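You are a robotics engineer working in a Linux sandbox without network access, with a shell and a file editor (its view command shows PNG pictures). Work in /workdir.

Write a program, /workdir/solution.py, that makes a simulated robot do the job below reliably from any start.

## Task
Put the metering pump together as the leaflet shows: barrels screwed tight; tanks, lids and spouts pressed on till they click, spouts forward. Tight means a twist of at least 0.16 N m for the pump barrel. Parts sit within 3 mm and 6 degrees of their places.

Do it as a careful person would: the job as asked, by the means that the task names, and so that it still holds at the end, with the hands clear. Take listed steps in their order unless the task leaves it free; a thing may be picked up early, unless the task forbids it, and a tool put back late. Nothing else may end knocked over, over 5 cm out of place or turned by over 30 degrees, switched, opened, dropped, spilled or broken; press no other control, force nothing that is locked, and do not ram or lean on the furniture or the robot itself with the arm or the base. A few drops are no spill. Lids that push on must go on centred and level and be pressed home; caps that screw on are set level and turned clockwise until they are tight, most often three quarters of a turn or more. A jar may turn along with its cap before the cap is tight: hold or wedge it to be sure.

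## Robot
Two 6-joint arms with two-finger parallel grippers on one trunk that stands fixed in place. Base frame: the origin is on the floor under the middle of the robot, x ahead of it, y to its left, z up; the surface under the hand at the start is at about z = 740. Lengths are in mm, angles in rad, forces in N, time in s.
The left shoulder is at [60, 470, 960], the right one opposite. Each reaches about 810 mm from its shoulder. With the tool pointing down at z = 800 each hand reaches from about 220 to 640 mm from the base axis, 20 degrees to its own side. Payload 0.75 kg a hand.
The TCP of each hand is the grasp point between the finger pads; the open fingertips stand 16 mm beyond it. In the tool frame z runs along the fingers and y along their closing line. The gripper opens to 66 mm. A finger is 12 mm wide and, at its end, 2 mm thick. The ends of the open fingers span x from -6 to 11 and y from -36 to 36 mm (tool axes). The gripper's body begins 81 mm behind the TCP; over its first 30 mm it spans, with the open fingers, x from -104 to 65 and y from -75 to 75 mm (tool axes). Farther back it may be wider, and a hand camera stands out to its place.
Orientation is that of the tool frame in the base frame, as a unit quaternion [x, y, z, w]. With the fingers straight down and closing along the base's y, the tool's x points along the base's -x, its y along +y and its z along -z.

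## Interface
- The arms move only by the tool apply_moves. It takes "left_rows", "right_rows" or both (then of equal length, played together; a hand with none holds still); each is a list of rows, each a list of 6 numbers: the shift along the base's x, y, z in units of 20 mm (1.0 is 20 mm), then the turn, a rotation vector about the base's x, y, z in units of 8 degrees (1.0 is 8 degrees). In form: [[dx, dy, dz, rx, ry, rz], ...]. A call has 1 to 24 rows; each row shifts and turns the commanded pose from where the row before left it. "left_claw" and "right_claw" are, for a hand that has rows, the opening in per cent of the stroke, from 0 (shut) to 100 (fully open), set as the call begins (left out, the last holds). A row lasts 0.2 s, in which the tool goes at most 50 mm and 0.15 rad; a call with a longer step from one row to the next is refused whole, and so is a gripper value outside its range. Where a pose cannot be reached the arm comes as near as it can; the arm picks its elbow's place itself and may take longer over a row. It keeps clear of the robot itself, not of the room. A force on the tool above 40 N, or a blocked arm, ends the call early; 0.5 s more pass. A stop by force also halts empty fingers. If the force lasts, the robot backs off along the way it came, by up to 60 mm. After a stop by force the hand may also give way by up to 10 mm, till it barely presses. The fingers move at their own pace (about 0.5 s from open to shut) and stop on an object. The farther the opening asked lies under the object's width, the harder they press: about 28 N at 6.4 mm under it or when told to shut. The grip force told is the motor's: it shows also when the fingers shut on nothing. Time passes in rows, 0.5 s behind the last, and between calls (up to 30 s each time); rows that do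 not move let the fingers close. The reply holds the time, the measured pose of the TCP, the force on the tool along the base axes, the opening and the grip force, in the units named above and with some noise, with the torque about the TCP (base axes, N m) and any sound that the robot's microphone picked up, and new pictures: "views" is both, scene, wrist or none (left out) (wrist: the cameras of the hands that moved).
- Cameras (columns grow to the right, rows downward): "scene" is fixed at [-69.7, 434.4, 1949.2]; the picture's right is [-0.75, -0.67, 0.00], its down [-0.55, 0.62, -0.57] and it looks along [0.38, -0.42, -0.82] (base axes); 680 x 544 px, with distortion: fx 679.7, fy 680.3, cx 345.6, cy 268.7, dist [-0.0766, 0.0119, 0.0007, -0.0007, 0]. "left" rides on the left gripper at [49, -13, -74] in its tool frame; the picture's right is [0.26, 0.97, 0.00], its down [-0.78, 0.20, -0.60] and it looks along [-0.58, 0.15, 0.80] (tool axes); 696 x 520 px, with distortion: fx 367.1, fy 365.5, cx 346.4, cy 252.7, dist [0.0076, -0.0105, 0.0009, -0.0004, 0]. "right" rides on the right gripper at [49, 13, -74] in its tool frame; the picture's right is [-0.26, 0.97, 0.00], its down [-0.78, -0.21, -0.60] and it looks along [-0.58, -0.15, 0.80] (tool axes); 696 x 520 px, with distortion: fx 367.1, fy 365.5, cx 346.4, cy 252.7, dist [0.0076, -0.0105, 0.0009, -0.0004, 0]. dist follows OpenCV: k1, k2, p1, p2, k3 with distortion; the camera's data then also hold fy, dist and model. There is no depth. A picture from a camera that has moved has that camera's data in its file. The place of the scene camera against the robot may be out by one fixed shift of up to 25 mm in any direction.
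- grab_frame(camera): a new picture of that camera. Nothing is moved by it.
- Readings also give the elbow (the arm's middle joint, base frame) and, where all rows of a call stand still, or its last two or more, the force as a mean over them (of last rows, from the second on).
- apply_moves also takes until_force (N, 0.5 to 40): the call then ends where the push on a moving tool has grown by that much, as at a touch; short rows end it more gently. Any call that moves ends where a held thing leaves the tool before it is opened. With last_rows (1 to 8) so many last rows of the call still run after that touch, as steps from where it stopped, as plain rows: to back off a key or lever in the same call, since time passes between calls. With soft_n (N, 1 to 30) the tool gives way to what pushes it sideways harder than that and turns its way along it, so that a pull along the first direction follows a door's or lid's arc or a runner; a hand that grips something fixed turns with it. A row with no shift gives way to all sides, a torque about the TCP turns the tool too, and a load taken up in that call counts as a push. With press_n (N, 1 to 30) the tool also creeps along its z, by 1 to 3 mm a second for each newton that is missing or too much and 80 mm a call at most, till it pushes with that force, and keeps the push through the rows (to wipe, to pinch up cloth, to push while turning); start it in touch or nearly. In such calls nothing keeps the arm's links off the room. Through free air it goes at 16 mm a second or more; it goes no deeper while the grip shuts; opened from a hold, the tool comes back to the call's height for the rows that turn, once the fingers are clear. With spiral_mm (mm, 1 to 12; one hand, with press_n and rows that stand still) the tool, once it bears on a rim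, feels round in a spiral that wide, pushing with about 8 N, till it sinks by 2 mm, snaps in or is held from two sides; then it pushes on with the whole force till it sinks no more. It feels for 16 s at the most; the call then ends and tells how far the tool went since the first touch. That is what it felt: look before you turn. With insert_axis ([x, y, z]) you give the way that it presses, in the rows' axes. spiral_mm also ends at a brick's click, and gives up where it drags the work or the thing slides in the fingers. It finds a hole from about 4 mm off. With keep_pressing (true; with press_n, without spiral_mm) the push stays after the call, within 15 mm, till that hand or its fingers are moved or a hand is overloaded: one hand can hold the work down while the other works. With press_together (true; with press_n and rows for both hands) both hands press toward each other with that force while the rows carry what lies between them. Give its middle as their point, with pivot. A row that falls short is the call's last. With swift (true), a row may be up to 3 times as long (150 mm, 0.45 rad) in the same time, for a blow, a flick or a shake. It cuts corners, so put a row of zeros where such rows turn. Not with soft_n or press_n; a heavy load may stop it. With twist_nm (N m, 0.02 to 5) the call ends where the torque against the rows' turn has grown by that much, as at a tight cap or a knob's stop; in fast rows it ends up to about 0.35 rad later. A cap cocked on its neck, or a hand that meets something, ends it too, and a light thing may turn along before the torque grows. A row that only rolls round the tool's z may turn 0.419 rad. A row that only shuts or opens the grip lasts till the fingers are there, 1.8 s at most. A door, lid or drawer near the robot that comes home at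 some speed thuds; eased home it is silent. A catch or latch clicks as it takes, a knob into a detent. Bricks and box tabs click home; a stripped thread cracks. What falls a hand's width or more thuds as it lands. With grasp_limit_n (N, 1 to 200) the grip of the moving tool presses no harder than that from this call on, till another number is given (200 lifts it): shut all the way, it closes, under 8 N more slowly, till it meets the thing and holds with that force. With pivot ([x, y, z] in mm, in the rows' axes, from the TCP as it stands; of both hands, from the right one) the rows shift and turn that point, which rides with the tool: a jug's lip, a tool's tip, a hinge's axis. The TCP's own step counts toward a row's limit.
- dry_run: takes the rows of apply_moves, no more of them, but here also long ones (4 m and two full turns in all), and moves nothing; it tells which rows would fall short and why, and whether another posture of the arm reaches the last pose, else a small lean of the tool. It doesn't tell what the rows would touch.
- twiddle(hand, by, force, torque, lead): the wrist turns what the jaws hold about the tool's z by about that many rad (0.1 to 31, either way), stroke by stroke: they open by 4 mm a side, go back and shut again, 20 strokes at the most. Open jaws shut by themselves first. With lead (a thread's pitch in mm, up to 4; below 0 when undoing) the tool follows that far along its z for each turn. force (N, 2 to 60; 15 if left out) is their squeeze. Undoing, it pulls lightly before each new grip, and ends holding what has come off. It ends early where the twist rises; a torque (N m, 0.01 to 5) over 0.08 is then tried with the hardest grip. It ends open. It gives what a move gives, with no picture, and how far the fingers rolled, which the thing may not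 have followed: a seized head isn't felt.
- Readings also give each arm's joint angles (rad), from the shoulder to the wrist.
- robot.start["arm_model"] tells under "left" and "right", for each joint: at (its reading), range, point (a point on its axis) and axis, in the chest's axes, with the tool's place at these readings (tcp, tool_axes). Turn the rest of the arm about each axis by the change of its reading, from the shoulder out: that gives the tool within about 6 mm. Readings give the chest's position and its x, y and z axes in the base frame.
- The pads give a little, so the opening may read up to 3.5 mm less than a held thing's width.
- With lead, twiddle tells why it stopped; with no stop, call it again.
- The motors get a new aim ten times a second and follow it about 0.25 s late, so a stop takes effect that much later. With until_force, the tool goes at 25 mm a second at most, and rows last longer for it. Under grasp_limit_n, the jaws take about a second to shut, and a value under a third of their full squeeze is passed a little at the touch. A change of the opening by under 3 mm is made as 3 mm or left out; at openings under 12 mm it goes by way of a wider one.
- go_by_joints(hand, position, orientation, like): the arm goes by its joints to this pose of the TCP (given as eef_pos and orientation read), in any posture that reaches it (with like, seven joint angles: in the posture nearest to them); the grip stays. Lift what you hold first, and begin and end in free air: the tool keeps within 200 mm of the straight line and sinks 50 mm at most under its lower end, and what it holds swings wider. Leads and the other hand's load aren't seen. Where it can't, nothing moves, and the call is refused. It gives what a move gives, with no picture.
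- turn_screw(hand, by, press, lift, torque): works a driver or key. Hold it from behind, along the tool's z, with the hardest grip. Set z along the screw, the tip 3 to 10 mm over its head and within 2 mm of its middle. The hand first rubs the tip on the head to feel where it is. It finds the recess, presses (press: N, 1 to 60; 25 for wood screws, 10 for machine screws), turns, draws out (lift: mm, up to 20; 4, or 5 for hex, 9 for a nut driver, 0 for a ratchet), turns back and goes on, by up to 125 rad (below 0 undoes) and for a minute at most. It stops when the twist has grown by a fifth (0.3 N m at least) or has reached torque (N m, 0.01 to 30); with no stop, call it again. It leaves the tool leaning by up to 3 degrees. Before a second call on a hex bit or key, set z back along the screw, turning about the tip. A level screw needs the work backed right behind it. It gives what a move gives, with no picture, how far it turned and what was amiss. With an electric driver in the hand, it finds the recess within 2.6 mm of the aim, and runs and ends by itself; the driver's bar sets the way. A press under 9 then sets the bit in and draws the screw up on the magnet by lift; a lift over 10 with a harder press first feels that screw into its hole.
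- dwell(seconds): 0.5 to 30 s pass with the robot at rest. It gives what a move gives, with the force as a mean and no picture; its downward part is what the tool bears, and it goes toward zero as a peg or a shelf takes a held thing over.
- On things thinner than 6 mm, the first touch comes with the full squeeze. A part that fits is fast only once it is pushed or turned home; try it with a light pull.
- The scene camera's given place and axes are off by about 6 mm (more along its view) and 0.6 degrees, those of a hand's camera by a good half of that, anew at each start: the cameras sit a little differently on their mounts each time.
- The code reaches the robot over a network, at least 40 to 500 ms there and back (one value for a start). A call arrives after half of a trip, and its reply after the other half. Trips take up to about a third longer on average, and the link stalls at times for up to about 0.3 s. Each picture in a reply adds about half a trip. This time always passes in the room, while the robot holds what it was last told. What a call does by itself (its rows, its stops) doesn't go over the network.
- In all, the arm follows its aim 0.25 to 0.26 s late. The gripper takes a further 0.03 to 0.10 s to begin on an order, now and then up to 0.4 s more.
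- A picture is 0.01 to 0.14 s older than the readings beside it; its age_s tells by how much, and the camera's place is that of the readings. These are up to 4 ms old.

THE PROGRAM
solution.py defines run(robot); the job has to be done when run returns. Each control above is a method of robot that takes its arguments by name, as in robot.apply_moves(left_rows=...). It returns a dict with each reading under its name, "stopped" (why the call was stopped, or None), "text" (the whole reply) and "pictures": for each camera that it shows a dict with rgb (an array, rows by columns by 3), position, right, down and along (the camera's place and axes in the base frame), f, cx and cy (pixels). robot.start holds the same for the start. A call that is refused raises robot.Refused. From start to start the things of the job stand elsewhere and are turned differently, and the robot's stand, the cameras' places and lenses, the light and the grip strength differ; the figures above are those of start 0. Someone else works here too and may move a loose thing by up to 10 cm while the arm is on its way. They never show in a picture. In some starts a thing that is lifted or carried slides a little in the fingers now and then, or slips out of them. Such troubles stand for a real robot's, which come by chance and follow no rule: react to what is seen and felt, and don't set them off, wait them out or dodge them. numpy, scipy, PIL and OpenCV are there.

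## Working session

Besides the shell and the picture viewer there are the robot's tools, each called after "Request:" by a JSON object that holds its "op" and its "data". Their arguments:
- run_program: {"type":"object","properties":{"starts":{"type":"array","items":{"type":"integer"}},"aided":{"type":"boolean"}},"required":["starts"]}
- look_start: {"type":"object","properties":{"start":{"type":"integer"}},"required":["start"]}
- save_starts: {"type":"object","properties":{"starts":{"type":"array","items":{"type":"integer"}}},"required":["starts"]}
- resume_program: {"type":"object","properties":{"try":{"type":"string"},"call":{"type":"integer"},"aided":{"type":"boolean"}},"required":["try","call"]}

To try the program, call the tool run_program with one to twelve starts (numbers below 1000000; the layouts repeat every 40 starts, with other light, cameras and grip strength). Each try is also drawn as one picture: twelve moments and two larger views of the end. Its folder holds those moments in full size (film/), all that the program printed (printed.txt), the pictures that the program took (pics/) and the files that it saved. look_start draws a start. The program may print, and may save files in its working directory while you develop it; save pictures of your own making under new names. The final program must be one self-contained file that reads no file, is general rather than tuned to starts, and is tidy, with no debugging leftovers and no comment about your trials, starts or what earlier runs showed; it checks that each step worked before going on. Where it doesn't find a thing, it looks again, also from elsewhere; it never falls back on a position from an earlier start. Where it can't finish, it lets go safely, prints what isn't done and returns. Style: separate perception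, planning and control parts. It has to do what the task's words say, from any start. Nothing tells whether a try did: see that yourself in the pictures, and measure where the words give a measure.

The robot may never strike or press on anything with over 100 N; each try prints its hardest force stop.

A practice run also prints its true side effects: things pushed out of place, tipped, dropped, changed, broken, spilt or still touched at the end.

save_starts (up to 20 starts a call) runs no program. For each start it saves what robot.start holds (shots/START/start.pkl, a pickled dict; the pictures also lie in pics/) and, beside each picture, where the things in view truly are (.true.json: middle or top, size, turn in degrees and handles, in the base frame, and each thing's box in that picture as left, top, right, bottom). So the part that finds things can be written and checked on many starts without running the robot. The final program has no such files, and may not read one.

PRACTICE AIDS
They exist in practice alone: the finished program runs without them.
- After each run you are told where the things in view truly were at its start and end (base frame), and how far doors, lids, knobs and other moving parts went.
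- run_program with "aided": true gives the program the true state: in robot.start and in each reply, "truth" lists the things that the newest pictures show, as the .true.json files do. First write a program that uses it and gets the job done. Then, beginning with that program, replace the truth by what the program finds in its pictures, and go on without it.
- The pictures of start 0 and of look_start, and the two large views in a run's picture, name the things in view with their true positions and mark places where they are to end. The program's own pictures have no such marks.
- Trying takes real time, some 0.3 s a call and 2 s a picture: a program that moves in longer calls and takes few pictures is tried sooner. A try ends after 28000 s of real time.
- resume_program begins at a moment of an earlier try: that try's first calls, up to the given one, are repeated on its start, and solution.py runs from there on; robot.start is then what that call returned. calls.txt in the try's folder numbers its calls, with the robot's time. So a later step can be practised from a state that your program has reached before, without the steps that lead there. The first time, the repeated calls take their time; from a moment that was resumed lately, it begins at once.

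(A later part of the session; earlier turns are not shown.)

```bash
cd /workdir; cat src/c_vision.py src/c2_world.py
```

```text
from b2_kit import *
# =============================================================================================
# Perception: pictures, outlines and pose fitting
# =============================================================================================

BOARD_TINT = np.array([-0.22, -0.17])      # log(R/G) and log(B/G) of the board in white light
FINGER = [np.array(hull) for hull in (     # convex hulls in tool axes, y from the jaw's opening
    [(8.3, 0, 16), (-1.7, 0, 16), (8, 1, 16), (-1, 1, 16), (20, 6.5, -37), (19.4, 23.8, -36.4),
     (-27.7, 7.5, -58.9), (-9, 20, -25), (3, 9.2, -59.4)],
    [(20, 6.3, -39), (25.5, 26, -43.3), (27, 9, -48), (28.1, 25, -47.7), (30, 10, -56), (28, 24.9, -54.5),
     (27, 11, -64), (20.4, 24.6, -62.1), (8, 11, -75), (5.7, 28.3, -72.3), (3, 7, -36), (3, 26, -36)])]
FINGER_PLANES = [ConvexHull(hull).equations for hull in FINGER]
NEAR = 90.0         # nearer edges are searched for in coarser steps than pixels


class Lighting:
    """How the green board looks to one camera; it gives the white point and the exposure."""

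    def __init__(self):
        self.tint, self.level = BOARD_TINT, math.log(100)

    def update(self, red, blue, level):
        green, warm = -0.8 * red - 0.6 * blue, 0.6 * red - 0.8 * blue
        board = (green > 0.16) & (green < 0.5) & (np.abs(warm) < 0.3) & (level > math.log(45))
        if board.mean() > 0.03:
            self.tint = np.array([np.median(red[board]), np.median(blue[board])])
            self.level = np.median(level[board])


def material_maps(rgb, lighting):
    """For each pixel, how well it matches each material (0 to 1)."""
    logs = np.log(cv2.GaussianBlur(rgb.astype(np.float32), (0, 0), 0.8) + 8)
    red, blue, level = logs[..., 0] - logs[..., 1], logs[..., 2] - logs[..., 1], logs.max(2)
    lighting.update(red[::4, ::4], blue[::4, ::4], level[::4, ::4])
    white = (lighting.tint - BOARD_TINT).astype(np.float32)
    red, blue, level = red - white[0], blue - white[1], level - np.float32(lighting.level)
    maps = np.zeros((STEEL + 1, *level.shape), np.float32)
    maps[BLUE] = ramp(blue, 0.10, 0.26) * ramp(-red, 0.05, 0.2)
    maps[RED] = ramp(red + 0.6 * blue, 0.14, 0.32)
    maps[BRASS] = ramp(-blue - np.maximum(red, 0), 0.27, 0.45)
    rest = np.clip(1 - maps.sum(0), 0, 1)
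    maps[WOOD] = rest * ramp(0.6 * red - 0.8 * blue, 0.2, 0.34)
    maps[GREEN] = (rest - maps[WOOD]) * ramp(-0.8 * red - 0.6 * blue, 0.10, 0.19) * ramp(level, -1.3, -0.9)
    neutral = rest - maps[WOOD] - maps[GREEN]
    maps[BLACK] = np.maximum(neutral * ramp(-level, 0.15, 0.55), ramp(-level, 1.0, 1.4))
    maps[WHITE] = neutral * ramp(level, -0.3, 0.1)
    maps[GREY] = neutral * ramp(level, -0.9, -0.5)
    maps[STEEL] = maps[GREY]
    return maps


class View:
    """One picture with the best known pose of its camera."""

    def __init__(self, picture, camera, lighting):
        self.rgb = np.ascontiguousarray(picture["rgb"], np.uint8)
        self.size = np.array(self.rgb.shape[1::-1])
        self.focal = np.array([picture["f"], picture.get("fy", picture["f"])])
        self.middle = np.array([picture["cx"], picture["cy"]])
        self.lens = np.array(picture.get("dist", np.zeros(5)), float)
        self.camera = camera
        self.maps = (material_maps(self.rgb, lighting) * 255).astype(np.uint8)
        self.free = np.ones(self.rgb.shape[:2], np.uint8)
        self.hand = None        # the tool's pose and the opening, if the fingers show

    @property
    def eye(self):
        return self.camera[:3, 3]

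    def project(self, points):
        local = (points - self.eye) @ self.camera[:3, :3]
        flat = np.clip(local[..., :2] / np.maximum(local[..., 2:], 1e-3), -30, 30)
        return (flat + self._bend(np.clip(flat, -1.1, 1.1))) * self.focal + self.middle

    def rays(self, pixels):
        bent = (pixels - self.middle) / self.focal
        flat = bent - self._bend(bent - self._bend(bent))
        return unit(np.c_[flat, np.ones(len(flat))]) @ self.camera[:3, :3].T

    def _bend(self, flat):
        k1, k2, p1, p2, k3 = self.lens
        x, y = flat[..., 0], flat[..., 1]
        r2 = x * x + y * y
        radial = r2 * (k1 + r2 * (k2 + r2 * k3))
        return np.stack([x * radial + 2 * p1 * x * y + p2 * (r2 + 2 * x * x),
                         y * radial + 2 * p2 * x * y + p1 * (r2 + 2 * y * y)], -1)

    def _index(self, pixels):
        at = np.clip(np.rint(pixels), 0, self.size - 1).astype(int)
        return at[..., 1], at[..., 0]

    def sees(self, pixels, before_fingers=False):
        inside = ((pixels > 2) & (pixels < self.size - 3)).all(-1)
        return inside & ((self.free[self._index(pixels)] > 0) | before_fingers)

    def before_fingers(self, points):
        """Which points have a finger right behind them."""
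        meets = np.full(len(points), np.inf)
        if self.hand and np.linalg.norm(points - self.eye, axis=1).min() < NEAR:
            local = move(inverse(self.hand[0]), np.vstack([self.eye, points]))
            for planes, side in itertools.product(FINGER_PLANES, (1, -1)):
                beyond = (local * [1, side, 1] - Y * self.hand[1] / 2) @ planes[:, :3].T + planes[:, 3] - 0.7
                slope = beyond[1:] - beyond[0] + 1e-12
                enter = np.where(slope < 0, -beyond[0] / slope, 0).max(1)
                leave = np.where(slope > 0, -beyond[0] / slope, np.inf).min(1)
                meets = np.minimum(meets, np.where(enter < leave, enter, np.inf))
        return np.isfinite(meets) & (meets > 1.03)

    def match(self, material, pixels):
        return self.maps[(material, *self._index(pixels))] / np.float32(255)

    def brightness(self, pixels):
        return np.log(self.rgb[self._index(pixels)].mean(-1) + 8)

    def finger_rims(self, tool, opening):
        """For each piece of the fingers, the corners on its outline: in tool axes and in the picture."""
        for hull, side in itertools.product(FINGER, (1, -1)):
            corners = (hull + Y * opening / 2) * [1, side, 1]
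            pixels = self.project(move(tool, corners))
            rim = cv2.convexHull(pixels.astype(np.float32), returnPoints=False)[:, 0]
            yield corners[rim], pixels[rim]

    def hide_fingers(self, tool, opening, margin=3):
        self.hand, self.free[:] = (tool, opening), 1
        for _, pixels in self.finger_rims(tool, opening):
            cv2.fillConvexPoly(self.free, np.rint(pixels).astype(np.int32), 0)
        self.free = cv2.erode(self.free, np.ones((2 * margin + 1, 2 * margin + 1), np.uint8))


def cast(scene, eye, rays):
    """Depth, material, body and piece that each ray meets in a list of (shape, pose)."""
    depth = np.full(len(rays), np.inf)
    material, body, piece = np.full(len(rays), UNKNOWN), np.full(len(rays), -1), np.full(len(rays), -1)
    for k, (shape, T) in enumerate(scene):
        to_centre = move(T, shape.centre) - eye
        near = np.flatnonzero(to_centre @ to_centre - (rays @ to_centre) ** 2 < (shape.bound + 1) ** 2)
        if len(near):
            reach, hit = shape.cast(move(inverse(T), eye), rays[near] @ T[:3, :3])
            first = reach < depth[near]
            near, hit = near[first], hit[first]
            depth[near], material[near], body[near], piece[near] = reach[first], shape.material[hit], k, hit
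    return depth, material, body, piece


@dataclass
class Outline:
    points: np.ndarray      # in the shape's frame
    pixels: np.ndarray
    normals: np.ndarray     # steps in the picture that point out of the piece
    inner: np.ndarray       # materials on both sides
    outer: np.ndarray
    weight: np.ndarray
    before_fingers: np.ndarray


def visible_outline(view, shape, T, others):
    """The edges of a shape that should show in a view as borders between materials."""
    points, steps, pieces = shape.edges(move(inverse(T), view.eye))
    pixels = view.project(move(T, points))
    tangents = view.project(move(T, points + steps * 0.01)) - pixels
    front = view.before_fingers(move(T, points))
    keep = view.sees(pixels, front)
    points, pixels, tangents, pieces, front = (a[keep] for a in (points, pixels, tangents * 100, pieces, front))
    normals = unit(tangents[:, ::-1] * [1, -1])
    probes = np.vstack([pixels, pixels + normals * 0.8, pixels - normals * 0.8])
    depth, material, body, piece = (
        a.reshape(3, -1) for a in cast([(shape, T), *others], view.eye, view.rays(probes)))
    material[front & (body != 0)] = BLACK
    own, distance = (body == 0) & (piece == pieces), np.linalg.norm(move(T, points) - view.eye, axis=1)
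    keep = (own[1] != own[2]) & (material[1] != material[2]) & (depth[0] > distance - 1.5)
    coarseness = np.maximum(NEAR / distance, 1)
    normals *= np.where(own[1], -coarseness, coarseness)[:, None]
    inner, outer = np.where(own[1], material[1:], material[:0:-1])
    weight = np.minimum(np.linalg.norm(tangents, axis=1) / 4 / coarseness, 1)
    return Outline(*(a[keep] for a in (points, pixels, normals, inner, outer, weight, front)))


def find_edges(view, outline, reach):
    """Offset of the best matching edge along each normal (in its steps), and how clear it is (0 to 1)."""
    offsets = np.arange(-reach - 4, reach + 5)
    probes = outline.pixels[:, None] + outline.normals[:, None] * offsets[:, None]
    tangents = outline.normals[:, None, ::-1] * [1, -1]
    colours = np.mean([cv2.remap(view.rgb, (probes + tangents * k).astype(np.float32), None, cv2.INTER_LINEAR)
                       for k in (-1, 0, 1)], 0, np.float32)

    def at(values, shift):
        return values[:, 4 + shift:len(offsets) - 4 + shift]

    def sides(material):
        match = view.match(material[:, None], probes)
        return (at(match, -2) + at(match, -3)) / 2, (at(match, 2) + at(match, 3)) / 2

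    step = (at(colours, 1) - at(colours, -1)) + 0.4 * (at(colours, 2) - at(colours, -2))
    slope = np.linalg.norm(step, axis=2)
    (inner_in, inner_out), (outer_in, outer_out) = sides(outline.inner), sides(outline.outer)
    contrast = np.clip(np.maximum(inner_in - inner_out, (outer_out - outer_in) * (0.5 + inner_in / 2)), 0, 1)
    darker_inside = (outline.inner == BLACK) * 1 - (outline.outer == BLACK)
    possible = at(view.sees(probes, outline.before_fingers[:, None]), 0) & (darker_inside[:, None] * step.sum(2) >= 0)
    strong = slope ** 2 / (slope ** 2 + 35 ** 2)
    clear = (0.7 * contrast * slope / (slope + 15) + 0.3 * strong) * possible
    clear[:, 1:-1] *= (slope[:, 1:-1] >= slope[:, :-2]) & (slope[:, 1:-1] >= slope[:, 2:])
    score = clear * np.exp(-0.5 * (offsets[4:-4] / reach) ** 2)
    best, rows = score[:, 1:-1].argmax(1) + 1, np.arange(len(score))
    before, peak, after = (slope[rows, best + k] for k in (-1, 0, 1))
    fraction = np.clip(0.5 * (after - before) / np.maximum(2 * peak - before - after, 1e-3), -0.5, 0.5)
    return best - reach + fraction, clear[rows, best]


@dataclass
class Fit:
    pose: np.ndarray
    information: np.ndarray     # inverse covariance of a step about the shape's origin
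    found: float                # weight of the edges that were found where the shape has them
    expected: float             # weight of the edges that should show

    @property
    def share(self):
        return self.found / max(self.expected, 1e-9)


def edge_equations(view, T, outline, reach):
    """Linear equations (rows, offsets, weights) that the edges of one view put on a step of T."""
    offsets, clear = find_edges(view, outline, reach)
    points = move(T, outline.points)
    slopes = np.stack([((view.project(points + axis * 0.01) - outline.pixels) * outline.normals).sum(1)
                       for axis in (X, Y, Z)], 1) * 100 / (outline.normals ** 2).sum(1, keepdims=True)
    return np.c_[slopes, np.cross(points - T[:3, 3], slopes)], offsets, outline.weight * ramp(clear, 0.03, 0.5)


def robust_step(rows, offsets, weights, prior, away, reach):
    """Solves edge equations, with little heed to outliers, for a step and its information matrix."""
    step = np.zeros(len(prior))
    for scale in np.geomspace(reach, max(reach / 6, 0.5), 6):
        trust = weights / (1 + ((offsets - rows @ step) / scale) ** 2) ** 2 / max(scale, 1) ** 2
        information = (rows.T * trust) @ rows
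        step = np.linalg.solve(information + prior, (rows.T * trust) @ offsets - prior @ away)
    return step, information


def fit_pose(views, shape, start, prior, others=(), reaches=(12, 8, 5, 3, 3), guess=None):
    """Moves a shape onto its edges in the views. The prior is an information matrix about start."""
    T, fit = start if guess is None else guess, Fit(start, np.zeros((6, 6)), 0.0, 0.0)
    for reach in reaches:
        outlines = [(view, visible_outline(view, shape, T, others)) for view in views]
        equations = [edge_equations(view, T, line, reach) for view, line in outlines if len(line.points)]
        if not equations:
            break
        rows, offsets, weights = map(np.concatenate, zip(*equations))
        step, information = robust_step(rows, offsets, weights, prior, difference(T, start), reach)
        T = displaced(T, step)
        fit = Fit(T, information, float(weights[np.abs(offsets - rows @ step) < 1.2].sum()),
                  float(sum(line.weight.sum() for _, line in outlines)))
    return fit


def spread(shift, turn):
    """An information matrix from standard deviations (mm and degrees, one or three of each)."""
    return np.diag(np.r_[np.ones(3) * shift, np.radians(np.ones(3) * turn)] ** -2.0)


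def spread_about(T, frame, shift, turn):
    """The same for a pose T, with the deviations given about the origin and the axes of another frame."""
    axes, lever = frame[:3, :3].T, frame[:3, 3] - T[:3, 3]
    change = np.block([[axes, axes @ np.cross(np.eye(3), lever).T], [0 * axes, axes]])
    return change.T @ spread(shift, turn) @ change


def finger_shift(view, tool, opening):
    """How far the open fingers are from where the tool's pose has them, in tool axes."""
    shift = np.zeros(3)
    for reach in (30, 16, 8, 4, 3):
        T, points, normals = tool @ pose(shift), [], []
        for corners, pixels in view.finger_rims(T, opening):
            points += [np.linspace(a, b, 24)[2:-2] for a, b in zip(corners, np.roll(corners, -1, 0))]
            normals.append(np.repeat(unit((np.roll(pixels, -1, 0) - pixels)[:, ::-1] * [1, -1]), 20, 0))
        points, normals = np.vstack(points), np.vstack(normals)
        pixels = view.project(move(T, points))
        view.hide_fingers(T, opening, 0)
        keep = view.sees(pixels + 3 * normals)
        view.free[:] = 1
        same = np.ones(keep.sum(), int)
        outline = Outline(points[keep], pixels[keep], normals[keep], BLACK * same, UNKNOWN * same, 0.3 * same, same < 0)
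        rows, offsets, weights = edge_equations(view, T, outline, reach)
        shift += robust_step(rows[:, :3] @ T[:3, :3], offsets, weights, np.eye(3) / 16, shift, reach)[0]
    return shift
from c_vision import *
# =============================================================================================
# What is known of the table
# =============================================================================================


@dataclass(eq=False)
class Part:
    kind: Kind
    pose: np.ndarray = None     # None while it is in a hand or has not been found
    side: int = None            # where on the pump it has been mounted: 1 left, -1 right, 0 middle
    last: np.ndarray = None     # where it was when it went missing

    @property
    def body(self):
        return self.kind.shape, self.pose

    @property
    def centre(self):
        return move(self.pose, self.kind.shape.centre)

    @property
    def mounted(self):
        return self.side is not None

    @property
    def found_again(self):
        """Whether it went missing and then turned up in the same place."""
        return self.last is not None and np.linalg.norm(self.centre - self.last) < 6

    def lose(self):
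        self.last, self.pose, self.side = self.centre, None, None


class World:
    """Poses are in the frame that the pump base had when it was first seen."""

    def __init__(self):
        self.base, self.base_astray = pose(), False
        self.leaflet = (LEAFLET_ROOM, pose([205, 0, TABLE_TOP], rot_y(LEAFLET_LEAN)))
        self.parts = [Part(kind) for step in LEAFLET_STEPS for kind in step]
        self.holders = []       # the rack and the pegs

    def bodies(self, *without):
        placed = [part.body for part in self.parts + self.holders if part.pose is not None and part not in without]
        return [(BASE, self.base), (BOARD, pose()), (TABLE, pose()), self.leaflet] + placed

    def move_base(self, T):
        for part in self.parts:
            if part.mounted:
                part.pose = T @ inverse(self.base) @ part.pose
        self.base = T

    def loosen(self, point):
        """A catch has let go near a point, so the spouts there have to be put on anew."""
        for part in self.parts:
            if part.kind is SPOUT and part.mounted and np.linalg.norm(part.centre - point) < 110:
                part.side = None

    def loose_parts(self, near=0 * Z, within=np.inf):
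        return [part for part in self.parts if part.pose is not None and not part.mounted
                and np.linalg.norm(part.centre - near) < within]

    def supports(self, kind, side):
        """The mounted parts that a part goes on; none for one that goes on the base."""
        below = {"lid": "tank", "piston": "barrel", "yoke": "piston"}.get(kind.family)
        return [part for part in self.parts if part.mounted and part.kind.family == below and side in (0, part.side)]

    def seat(self, kind, side):
        """The pose in which a part is home."""
        supports = self.supports(kind, side)
        if not supports:
            socket = {"barrel": BOSS, "spout": NIPPLE}.get(kind.family, SPIGOT)
            return self.base @ pose([*socket * [1, side], kind.seat])
        mouths = [move(part.pose, Z * (kind.seat + kind.entry)) for part in supports]
        across = (mouths[0] - mouths[1]) * supports[0].side if len(mouths) > 1 else self.base[:3, 1]
        return pose(np.mean(mouths, 0) - Z * kind.entry, rot_z(math.atan2(-across[0], across[1])))

    def in_thread(self, kind, T):
        """Whether a part in a pose is a barrel that its thread may hold."""
        if kind.family != "barrel":
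            return False
        away = (T - self.seat(kind, SIDES[kind.colour]))[:3, 3]
        return math.hypot(*away[:2]) < 3 and away[2] < kind.catch + 1.5 and tilt_of(T) < 0.15

    def open_steps(self):
        """The parts that are still missing on the pump, step by step of the leaflet, as (kind, side)."""
        done = [(part.kind, part.side) for part in self.parts]
        steps = [[task for task in zip(step, (1, -1) if len(step) > 1 else (0,)) if task not in done]
                 for step in LEAFLET_STEPS]
        return [step for step in steps if step]
```

```bash
cd /workdir; cat src/d_finding.py src/d2_tracking.py
```

```text
from c2_world import *
# =============================================================================================
# Perception: finding things
# =============================================================================================


def search_base(view, height, middle, span, yaws):
    """The level pose, with the plate's top at a height, in which the base's coloured marks fit a view best."""
    cell, half = 3.0, 30
    marks = np.mgrid[-half:half + 1, -half:half + 1].reshape(2, -1).T * cell
    count = int(span / cell) + half
    ground = middle + np.mgrid[-count:count + 1, -count:count + 1].transpose(1, 2, 0) * cell
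    pixels = view.project(np.dstack([ground, np.full(ground.shape[:2], height)]))
    blue, red, green = (view.match(material, pixels) * view.sees(pixels) for material in (BLUE, RED, GREEN))
    best = (-np.inf, None)
    for yaw in yaws:
        points = np.c_[marks @ rot_z(yaw)[:2, :2], np.full(len(marks), PLATE_TOP)]
        seen = cast([(BASE, pose())], Z * 1e4, unit(points - Z * 1e4))[1].reshape(2 * half + 1, -1)
        plate = (seen == GREY).astype(np.float32)
        score = sum(cv2.matchTemplate(found.astype(np.float32), (seen == material) * share - plate * blame, cv2.TM_CCORR)
                    for found, material, share, blame in
                    ((blue, BLUE, np.float32(1), 0.3), (red, RED, np.float32(1), 0.3), (green, GREEN, np.float32(0), 0.15)))
        row, column = np.unravel_index(score.argmax(), score.shape)
        share = score.max() / np.isin(seen, (BLUE, RED)).sum()
        if share > best[0]:
            best = share, pose([*ground[row + half, column + half], height - PLATE_TOP], rot_z(yaw))
    return best


def search_leaflet(views):
    """The pose of the leaflet's front, which stands behind the board and is brighter than what is around it."""
    along = np.linspace(-1, 1, 9)
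    rim = np.array([(0, 200 * a, 0) for a in along] + [(0, 210 * s, 130 + 120 * a) for a in along for s in (1, -1)])
    out = np.array([-Z] * 9 + [Y, -Y] * 9) * 6
    poses = np.array([pose([x, y, TABLE_TOP], rot_z(yaw) @ rot_y(LEAFLET_LEAN)) for x in range(200, 360, 8)
                      for y in range(-160, 161, 10) for yaw in np.radians(np.arange(-26, 27, 2))])
    inner, outer = ((rim + side * out) @ poses[:, :3, :3].transpose(0, 2, 1) + poses[:, None, :3, 3] for side in (-1, 1))
    score = np.zeros(len(poses))
    for view in views:
        a, b = view.project(inner), view.project(outer)
        rise = np.clip(view.brightness(a) - view.brightness(b), -0.15, 0.15)
        score += (rise * view.match(WHITE, a) * view.sees(a) * view.sees(b)).sum(1)
    return fit_pose(views, LEAFLET, poses[score.argmax()], spread([8, 8, 1], [0.3, 1, 2]), [(BOARD, pose())])


@dataclass
class Sketch:
    """How a shape should look in a view, on a grid of pixels."""
    pixels: np.ndarray
    cell: float             # area of a cell of the grid (px)
    on: np.ndarray          # where the shape shows
    material: np.ndarray
    height: np.ndarray      # of the point that shows


def sketch(view, shape, T, others=()):
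    corners = view.project(move(T, shape.edge_points[::3]))
    low, high = np.maximum(corners.min(0), 0), np.minimum(corners.max(0), view.size)
    if (high <= low).any():
        return None
    step = max(1.0, math.sqrt((high - low).prod()) / 22)
    pixels = np.dstack(np.meshgrid(*(np.arange(a - 3 * step, b + 3 * step, step) for a, b in zip(low, high))))
    rays = view.rays(pixels.reshape(-1, 2))
    depth, material, body, _ = cast([(shape, T), *others], view.eye, rays)
    height = view.eye[2] + rays[:, 2] * np.where(body == 0, depth, 0)
    return Sketch(pixels, step ** 2, *(a.reshape(pixels.shape[:2]) for a in (body == 0, material, height)))


def likeness(views, kind, T, others, unseen=0.0):
    """How well the colours on and around a thing in a pose agree with the views (0 to 1).

    A thing whose own colour would be hidden gets the value unseen for that.
    """
    sums = np.zeros((3, 2))
    for view in views:
        drawn = sketch(view, kind.shape, T, others)
        if drawn is None:
            continue
        seen, coloured = view.sees(drawn.pixels), drawn.material == kind.colour
        colour, green = view.match(kind.colour, drawn.pixels), view.match(GREEN, drawn.pixels)
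        near, beyond = (cv2.dilate(drawn.on.astype(np.uint8), np.ones((size, size))) > 0 for size in (3, 7))
        for k, (where, agreement) in enumerate(((drawn.on & coloured, colour), (drawn.on & ~coloured, 1 - green),
                                                (beyond & ~near & ~coloured, 1 - colour))):
            sums[k] += agreement[where & seen].sum(), (where & seen).sum()
    colour, rest, around = (sums[:, 0] + [10 * unseen, 1, 1]) / (sums[:, 1] + [10, 1, 1])
    return colour * (0.4 + 0.6 * rest) * around


def ground_under(point, bodies):
    """The height of the table, the board or the base under a point."""
    return 300 - cast([body for body in bodies if body[0] in (BASE, BOARD, TABLE)], point * [1, 1, 0] + 300 * Z, -Z[None])[0][0]


def facing(views, point, count=5):
    """The nearest views that have a point in sight."""
    return sorted((view for view in views if view.sees(view.project(point))),
                  key=lambda view: np.linalg.norm(view.eye - point))[:count]


def point_at(view, pixel, height):
    ray = view.rays(pixel[None])[0]
    return view.eye + np.multiply.outer((height - view.eye[2]) / ray[2], ray)


def strange_patches(views, colour, bodies):
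    """Patches of a colour that show against the ground, in more than one view: (view, middle, area)."""
    patches, places = [], []
    plain = np.array([shape in (BOARD, TABLE, RACK.shape) for shape, _ in bodies] + [False])
    for view in views:
        _, labels, stats, middles = cv2.connectedComponentsWithStats((view.maps[colour] > 110) * view.free)
        for label in np.flatnonzero(stats[1:, 4] >= 12) + 1:
            pixels = np.argwhere(labels == label)[::stats[label, 4] // 12, ::-1]
            rays = view.rays(pixels)
            depth, material, body, _ = cast(bodies, view.eye, rays)
            on_plate = (material == GREY) & (np.abs(view.eye[2] + depth * rays[:, 2] - PLATE_TOP) < 2)
            if rays[:, 2].max() > -0.35 or ((plain[body] | on_plate) & (material != colour)).mean() < 0.5:
                continue
            inmost = pixels[np.linalg.norm(pixels - middles[label], axis=1).argmin()]
            points = point_at(view, inmost, np.arange(TABLE_TOP, 100, 3))
            seen, same = np.zeros((2, len(points)))
            for other in views:
                at = other.project(points)
                seen, same = seen + other.sees(at), same + other.sees(at) * other.match(colour, at)
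            support = (same - 1) / np.maximum(seen - 1, 1) * (np.abs(points[:, :2] - [60, 0]) < [290, 560]).all(1)
            if support.max() > 0.3:
                patches.append((view, middles[label], stats[label, 4]))
                places.append(points[support.argmax()])
    order = sorted(range(len(patches)), key=lambda k: -patches[k][2])
    return [patches[k] for rank, k in enumerate(order)
            if sum(np.linalg.norm(places[k] - places[j]) < 15 for j in order[:rank]) < 4]


def guesses(view, middle, area, kind, attitudes, bodies):
    """Poses in which a thing would account for a patch of its colour."""
    grounds = {round(max(ground_under(point_at(view, middle, height), bodies), TABLE_TOP)) for height in (-8, 15, 35)}
    for ground, attitude in itertools.product(grounds, attitudes):
        centre = move(attitude, kind.shape.centre)
        T = shifted(attitude, point_at(view, middle, ground + centre[2]) - centre)
        if not (drawn := sketch(view, kind.shape, T)):
            continue
        count, labels = cv2.connectedComponents((drawn.on & (drawn.material == kind.colour)).astype(np.uint8))
        for patch in (labels == label for label in range(1, count)):
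            if 0.3 < area / (patch.sum() * drawn.cell) < 2.5:
                height = drawn.height[patch].mean()
                yield shifted(T, point_at(view, middle, height) - point_at(view, drawn.pixels[patch].mean(0), height))


def has_room(kind, T, bodies):
    """Whether a thing in a pose is clear of the known bodies. Wooden things stand on the board, pistons in the rack."""
    if kind.colour == WOOD and abs(ground_under(T[:3, 3], bodies)) > 1:
        return False
    points = move(T, kind.shape.surface[::7])
    return all(shape.distance(move(inverse(at), points)).min() > -4.5 for shape, at in bodies
               if not (shape is RACK.shape and kind.family == "piston")
               and np.linalg.norm(move(at, shape.centre) - points[0]) < shape.bound + 2 * kind.shape.bound)


def rocking(T):
    """How far (degrees) a thing on level ground may tilt otherwise than thought."""
    return 0.7 if abs(T[2, 2]) > 0.98 else 4.0


@dataclass(eq=False)
class Find:
    merit: float = 0.0
    evidence: float = 0.0       # also counts how much outline there is, which differs with the way a thing lies
    pose: np.ndarray = None


def examine(views, kind, T, bodies, level):
    """Fits a thing from a rough pose, on level ground or free to tilt."""
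    near = facing(views, T[:3, 3])
    if len(near) < 2:
        return Find()
    fit = fit_pose(near, kind.shape, T, spread([6, 6, 2], [rocking(T), rocking(T), 8]) if level else spread(6, 15), bodies)
    merit = fit.share * math.sqrt(likeness(near, kind, fit.pose, bodies)) * has_room(kind, fit.pose, bodies)
    trace('     try',kind.name,round(fit.share,2),round(merit,2),fit.pose[:3,3],round(np.degrees(tilt_of(fit.pose))),round(fit.found)) #dev
    merit *= (1 if level else 0.88) * (0.95 if T[2, 2] < 0.5 else 1)
    return Find(merit, merit * math.sqrt(fit.found), fit.pose)


def best_find(finds):
    """The find with the most evidence at the place of the one with the most merit."""
    top = max(finds, key=attrgetter("merit"))
    return max((find for find in finds if find.merit and np.linalg.norm((find.pose - top.pose)[:3, 3]) < 15),
               key=attrgetter("evidence"), default=top)


def leanings(kind, T, bodies):
    """Poses near a level one in which a thing would be propped up on something."""
    for lean, azimuth in itertools.product((0.2, 0.45), np.radians(np.arange(0, 360, 90))):
        leaning = turned(T, from_rotvec(rot_z(azimuth) @ X * lean), move(T, kind.shape.centre))
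        points = move(leaning, kind.shape.surface)
        sunk = max(ground_under(point, bodies) - point[2] for point in points[points[:, 2].argsort()[:40:4]])
        yield shifted(leaning, Z * np.clip(sunk, -10, 10))


def find_thing(views, kind, bodies, fallen=False):
    """The best find, beside the known bodies, of a thing of a kind in the views; it has no pose if there is none.

    Unless it may have fallen, one that seems to stand upright is not tried on its other sides.
    """
    patches, found = strange_patches(views, kind.colour, bodies), [Find()]
    for up in kind.ups:
        attitudes, tried = kind.resting(up), []
        poses = {tuple(np.rint(T[:3] / [0.1, 0.1, 0.1, 5]).flat): T
                 for patch in patches for T in guesses(*patch, kind, attitudes, bodies)}
        ranked = [(likeness(facing(views, move(T, kind.shape.centre), 3), kind, T, bodies), T)
                  for T in poses.values() if has_room(kind, T, bodies)]
        trace('   ranked',len(patches),len(ranked)) #dev
        for rough, T in sorted(ranked, key=itemgetter(0), reverse=True):
            if rough > 0.12 and len(tried) < 12 and sum(np.linalg.norm(T[:3, 3] - at) < 25 for at in tried) < 4:
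                tried.append(T[:3, 3])
                found.append(examine(views, kind, T, bodies, True))
        best = best_find(found)
        if 0.15 < best.merit < 0.7 and kind.colour != WOOD and best in found[-len(tried):]:
            found += [examine(views, kind, leaning, bodies, False) for leaning in leanings(kind, best.pose, bodies)]
        if up is Z and best.merit > 0.4 and not fallen:
            break
    best = best_find(found)
    trace('  found',kind.name,round(best.merit,2)) #dev
    return best if best.merit > 0.28 else Find()
from d_finding import *
# =============================================================================================
# Perception: keeping track of things in single views
# =============================================================================================


def worth(fit):
    return fit.found * fit.share


def loosened(prior, kind, T, turn):
    """A prior that lets a part which is not round also turn about its own axis, by about so many degrees."""
    free = np.r_[0, 0, 0, T[:3, 2]] * math.radians(turn) * (not kind.round)
    return np.linalg.inv(np.linalg.inv(prior) + np.outer(free, free))


def fit_any_turn(view, kind, start, prior, others, reaches=(12, 8, 5, 3, 3)):
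    """Fits a part that may also have turned a little about its own axis."""
    prior = loosened(prior, kind, start, 4)
    return max((fit_pose([view], kind.shape, start, prior, others, reaches, start @ pose(R=rot_z(turn)))
                for turn in np.radians([0] if kind.round else [0, -3, 3, -7, 7, -11, 11])), key=worth)


def refit(view, part, others, shift, turn):
    """Fits a part near its known pose. Gives the fit, and its merit if enough of the part should show."""
    fit = fit_any_turn(view, part.kind, part.pose, spread(shift, turn), others, (16, 10, 6, 4, 3, 3))
    merit = fit.share * math.sqrt(likeness([view], part.kind, fit.pose, others, unseen=0.6))
    shows = fit.expected > 12 and view.sees(view.project(part.centre))
    trace('   refit',part.kind.name,round(merit,2),round(fit.share,2),round(fit.expected),shows,difference(fit.pose,part.pose)*[1,1,1,57,57,57]) #dev
    return fit, merit if shows else None


def fit_base(view, start, others, doubt):
    """Fits the pump base near a pose that is known to about doubt (mm); None if it is not there."""
    for size, reaches in ((doubt, (8, 5, 3, 3)), (8, (25, 16, 10, 6, 4, 3))):
        fit = fit_pose([view], BASE, start, spread([size, size, doubt / 2], np.array([doubt, doubt, 2 * size]) * 0.13),
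                       others, reaches)
        trace('   base',round(fit.share,2),round(fit.found),difference(fit.pose,start)*[1,1,1,57,57,57]) #dev
        if fit.share > 0.45:
            return fit.pose
        if fit.expected < 60:
            return start
    return None


def fit_turn(views, part, others):
    """Fits a mounted part that may point anywhere. Each view is first set right by the base, the first of the others."""
    base = others[0][1]
    for view in views:
        if (seen := fit_base(view, base, others[1:] + [part.body], 1.0)) is not None:
            view.camera = base @ inverse(seen) @ view.camera
    return max((fit_pose(views, part.kind.shape, part.pose @ pose(R=rot_z(turn)), spread(0.5, [0.4, 0.4, 3]), others, (6, 3, 3))
                for turn in np.radians([*range(-20, 21, 4), *range(28, 336, 8)])), key=worth)


def fit_held(view, kind, start, pads, others):
    """Fits a held part that may have slid down, swung or turned between the pads, whose frame is given.

    Gives the fit and whether the part has left the pose in which it was held.
    """
    closing = pads[:3, 1]
    down = unit(-Z + closing * closing[2])
    frame = pose(pads[:3, 3], np.c_[np.cross(closing, down), closing, down])

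    def fit_from(T, play, reaches=(12, 8, 5, 3, 3), guess=None):
        prior = loosened(spread_about(T, frame, [play, 0.4, 2.5], [0.8, 5 * play, 0.8]), kind, T, 2.5 * play)
        return fit_pose([view], kind.shape, T, prior, others, reaches, guess)

    steady = fit_from(start, 0.5)
    slides, turns = (range(0, 30, 5), [0]) if kind.round else ((0, 5, 10), (0, -4.5, 4.5, -9, 9, -14, 14))
    trials = [shifted(turned(start @ pose(R=rot_z(turn)), from_rotvec(closing * swing), pads[:3, 3]), down * slide)
              for slide in slides for swing in np.radians(np.arange(-40, 41, 8)) for turn in np.radians(turns)]
    rough = sorted(((fit_from(T, 1.2, (14, 7)), T) for T in trials), key=lambda pair: -worth(pair[0]))
    moved = max((fit_from(T, 1.2, (8, 5, 3, 3), fit.pose) for fit, T in rough[:8]), key=worth)
    trace('   held',round(steady.share,2),round(steady.found),difference(steady.pose,start)*[1,1,1,57,57,57],'| moved',round(moved.share,2),round(moved.found),difference(moved.pose,start)*[1,1,1,57,57,57]) #dev
    return (moved, True) if worth(moved) > 1.3 * worth(steady) + 2 else (steady, False)


def fit_standing(view, kind, start, height, doubt, others):
    """Fits a held part whose origin is known to be at a height, which tells its distance from the camera."""
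    ray = start[:3, 3] - view.eye
    start = shifted(start, ray / ray[2] * (height - start[2, 3]))
    return fit_any_turn(view, kind, start, spread([1.5, 1.5, doubt], 1.2), others)


def outline_near(view, camera, bodies, others, point):
    """How much of some bodies' outlines would show near a point if a view's camera were elsewhere."""
    view, total = copy.copy(view), 0.0
    view.camera = camera
    for shape, T in bodies:
        outline = visible_outline(view, shape, T, [body for body in others if body[1] is not T])
        total += outline.weight @ np.exp(-0.5 * ((move(T, outline.points) - point) ** 2).sum(1) / 35 ** 2)
    return total
```

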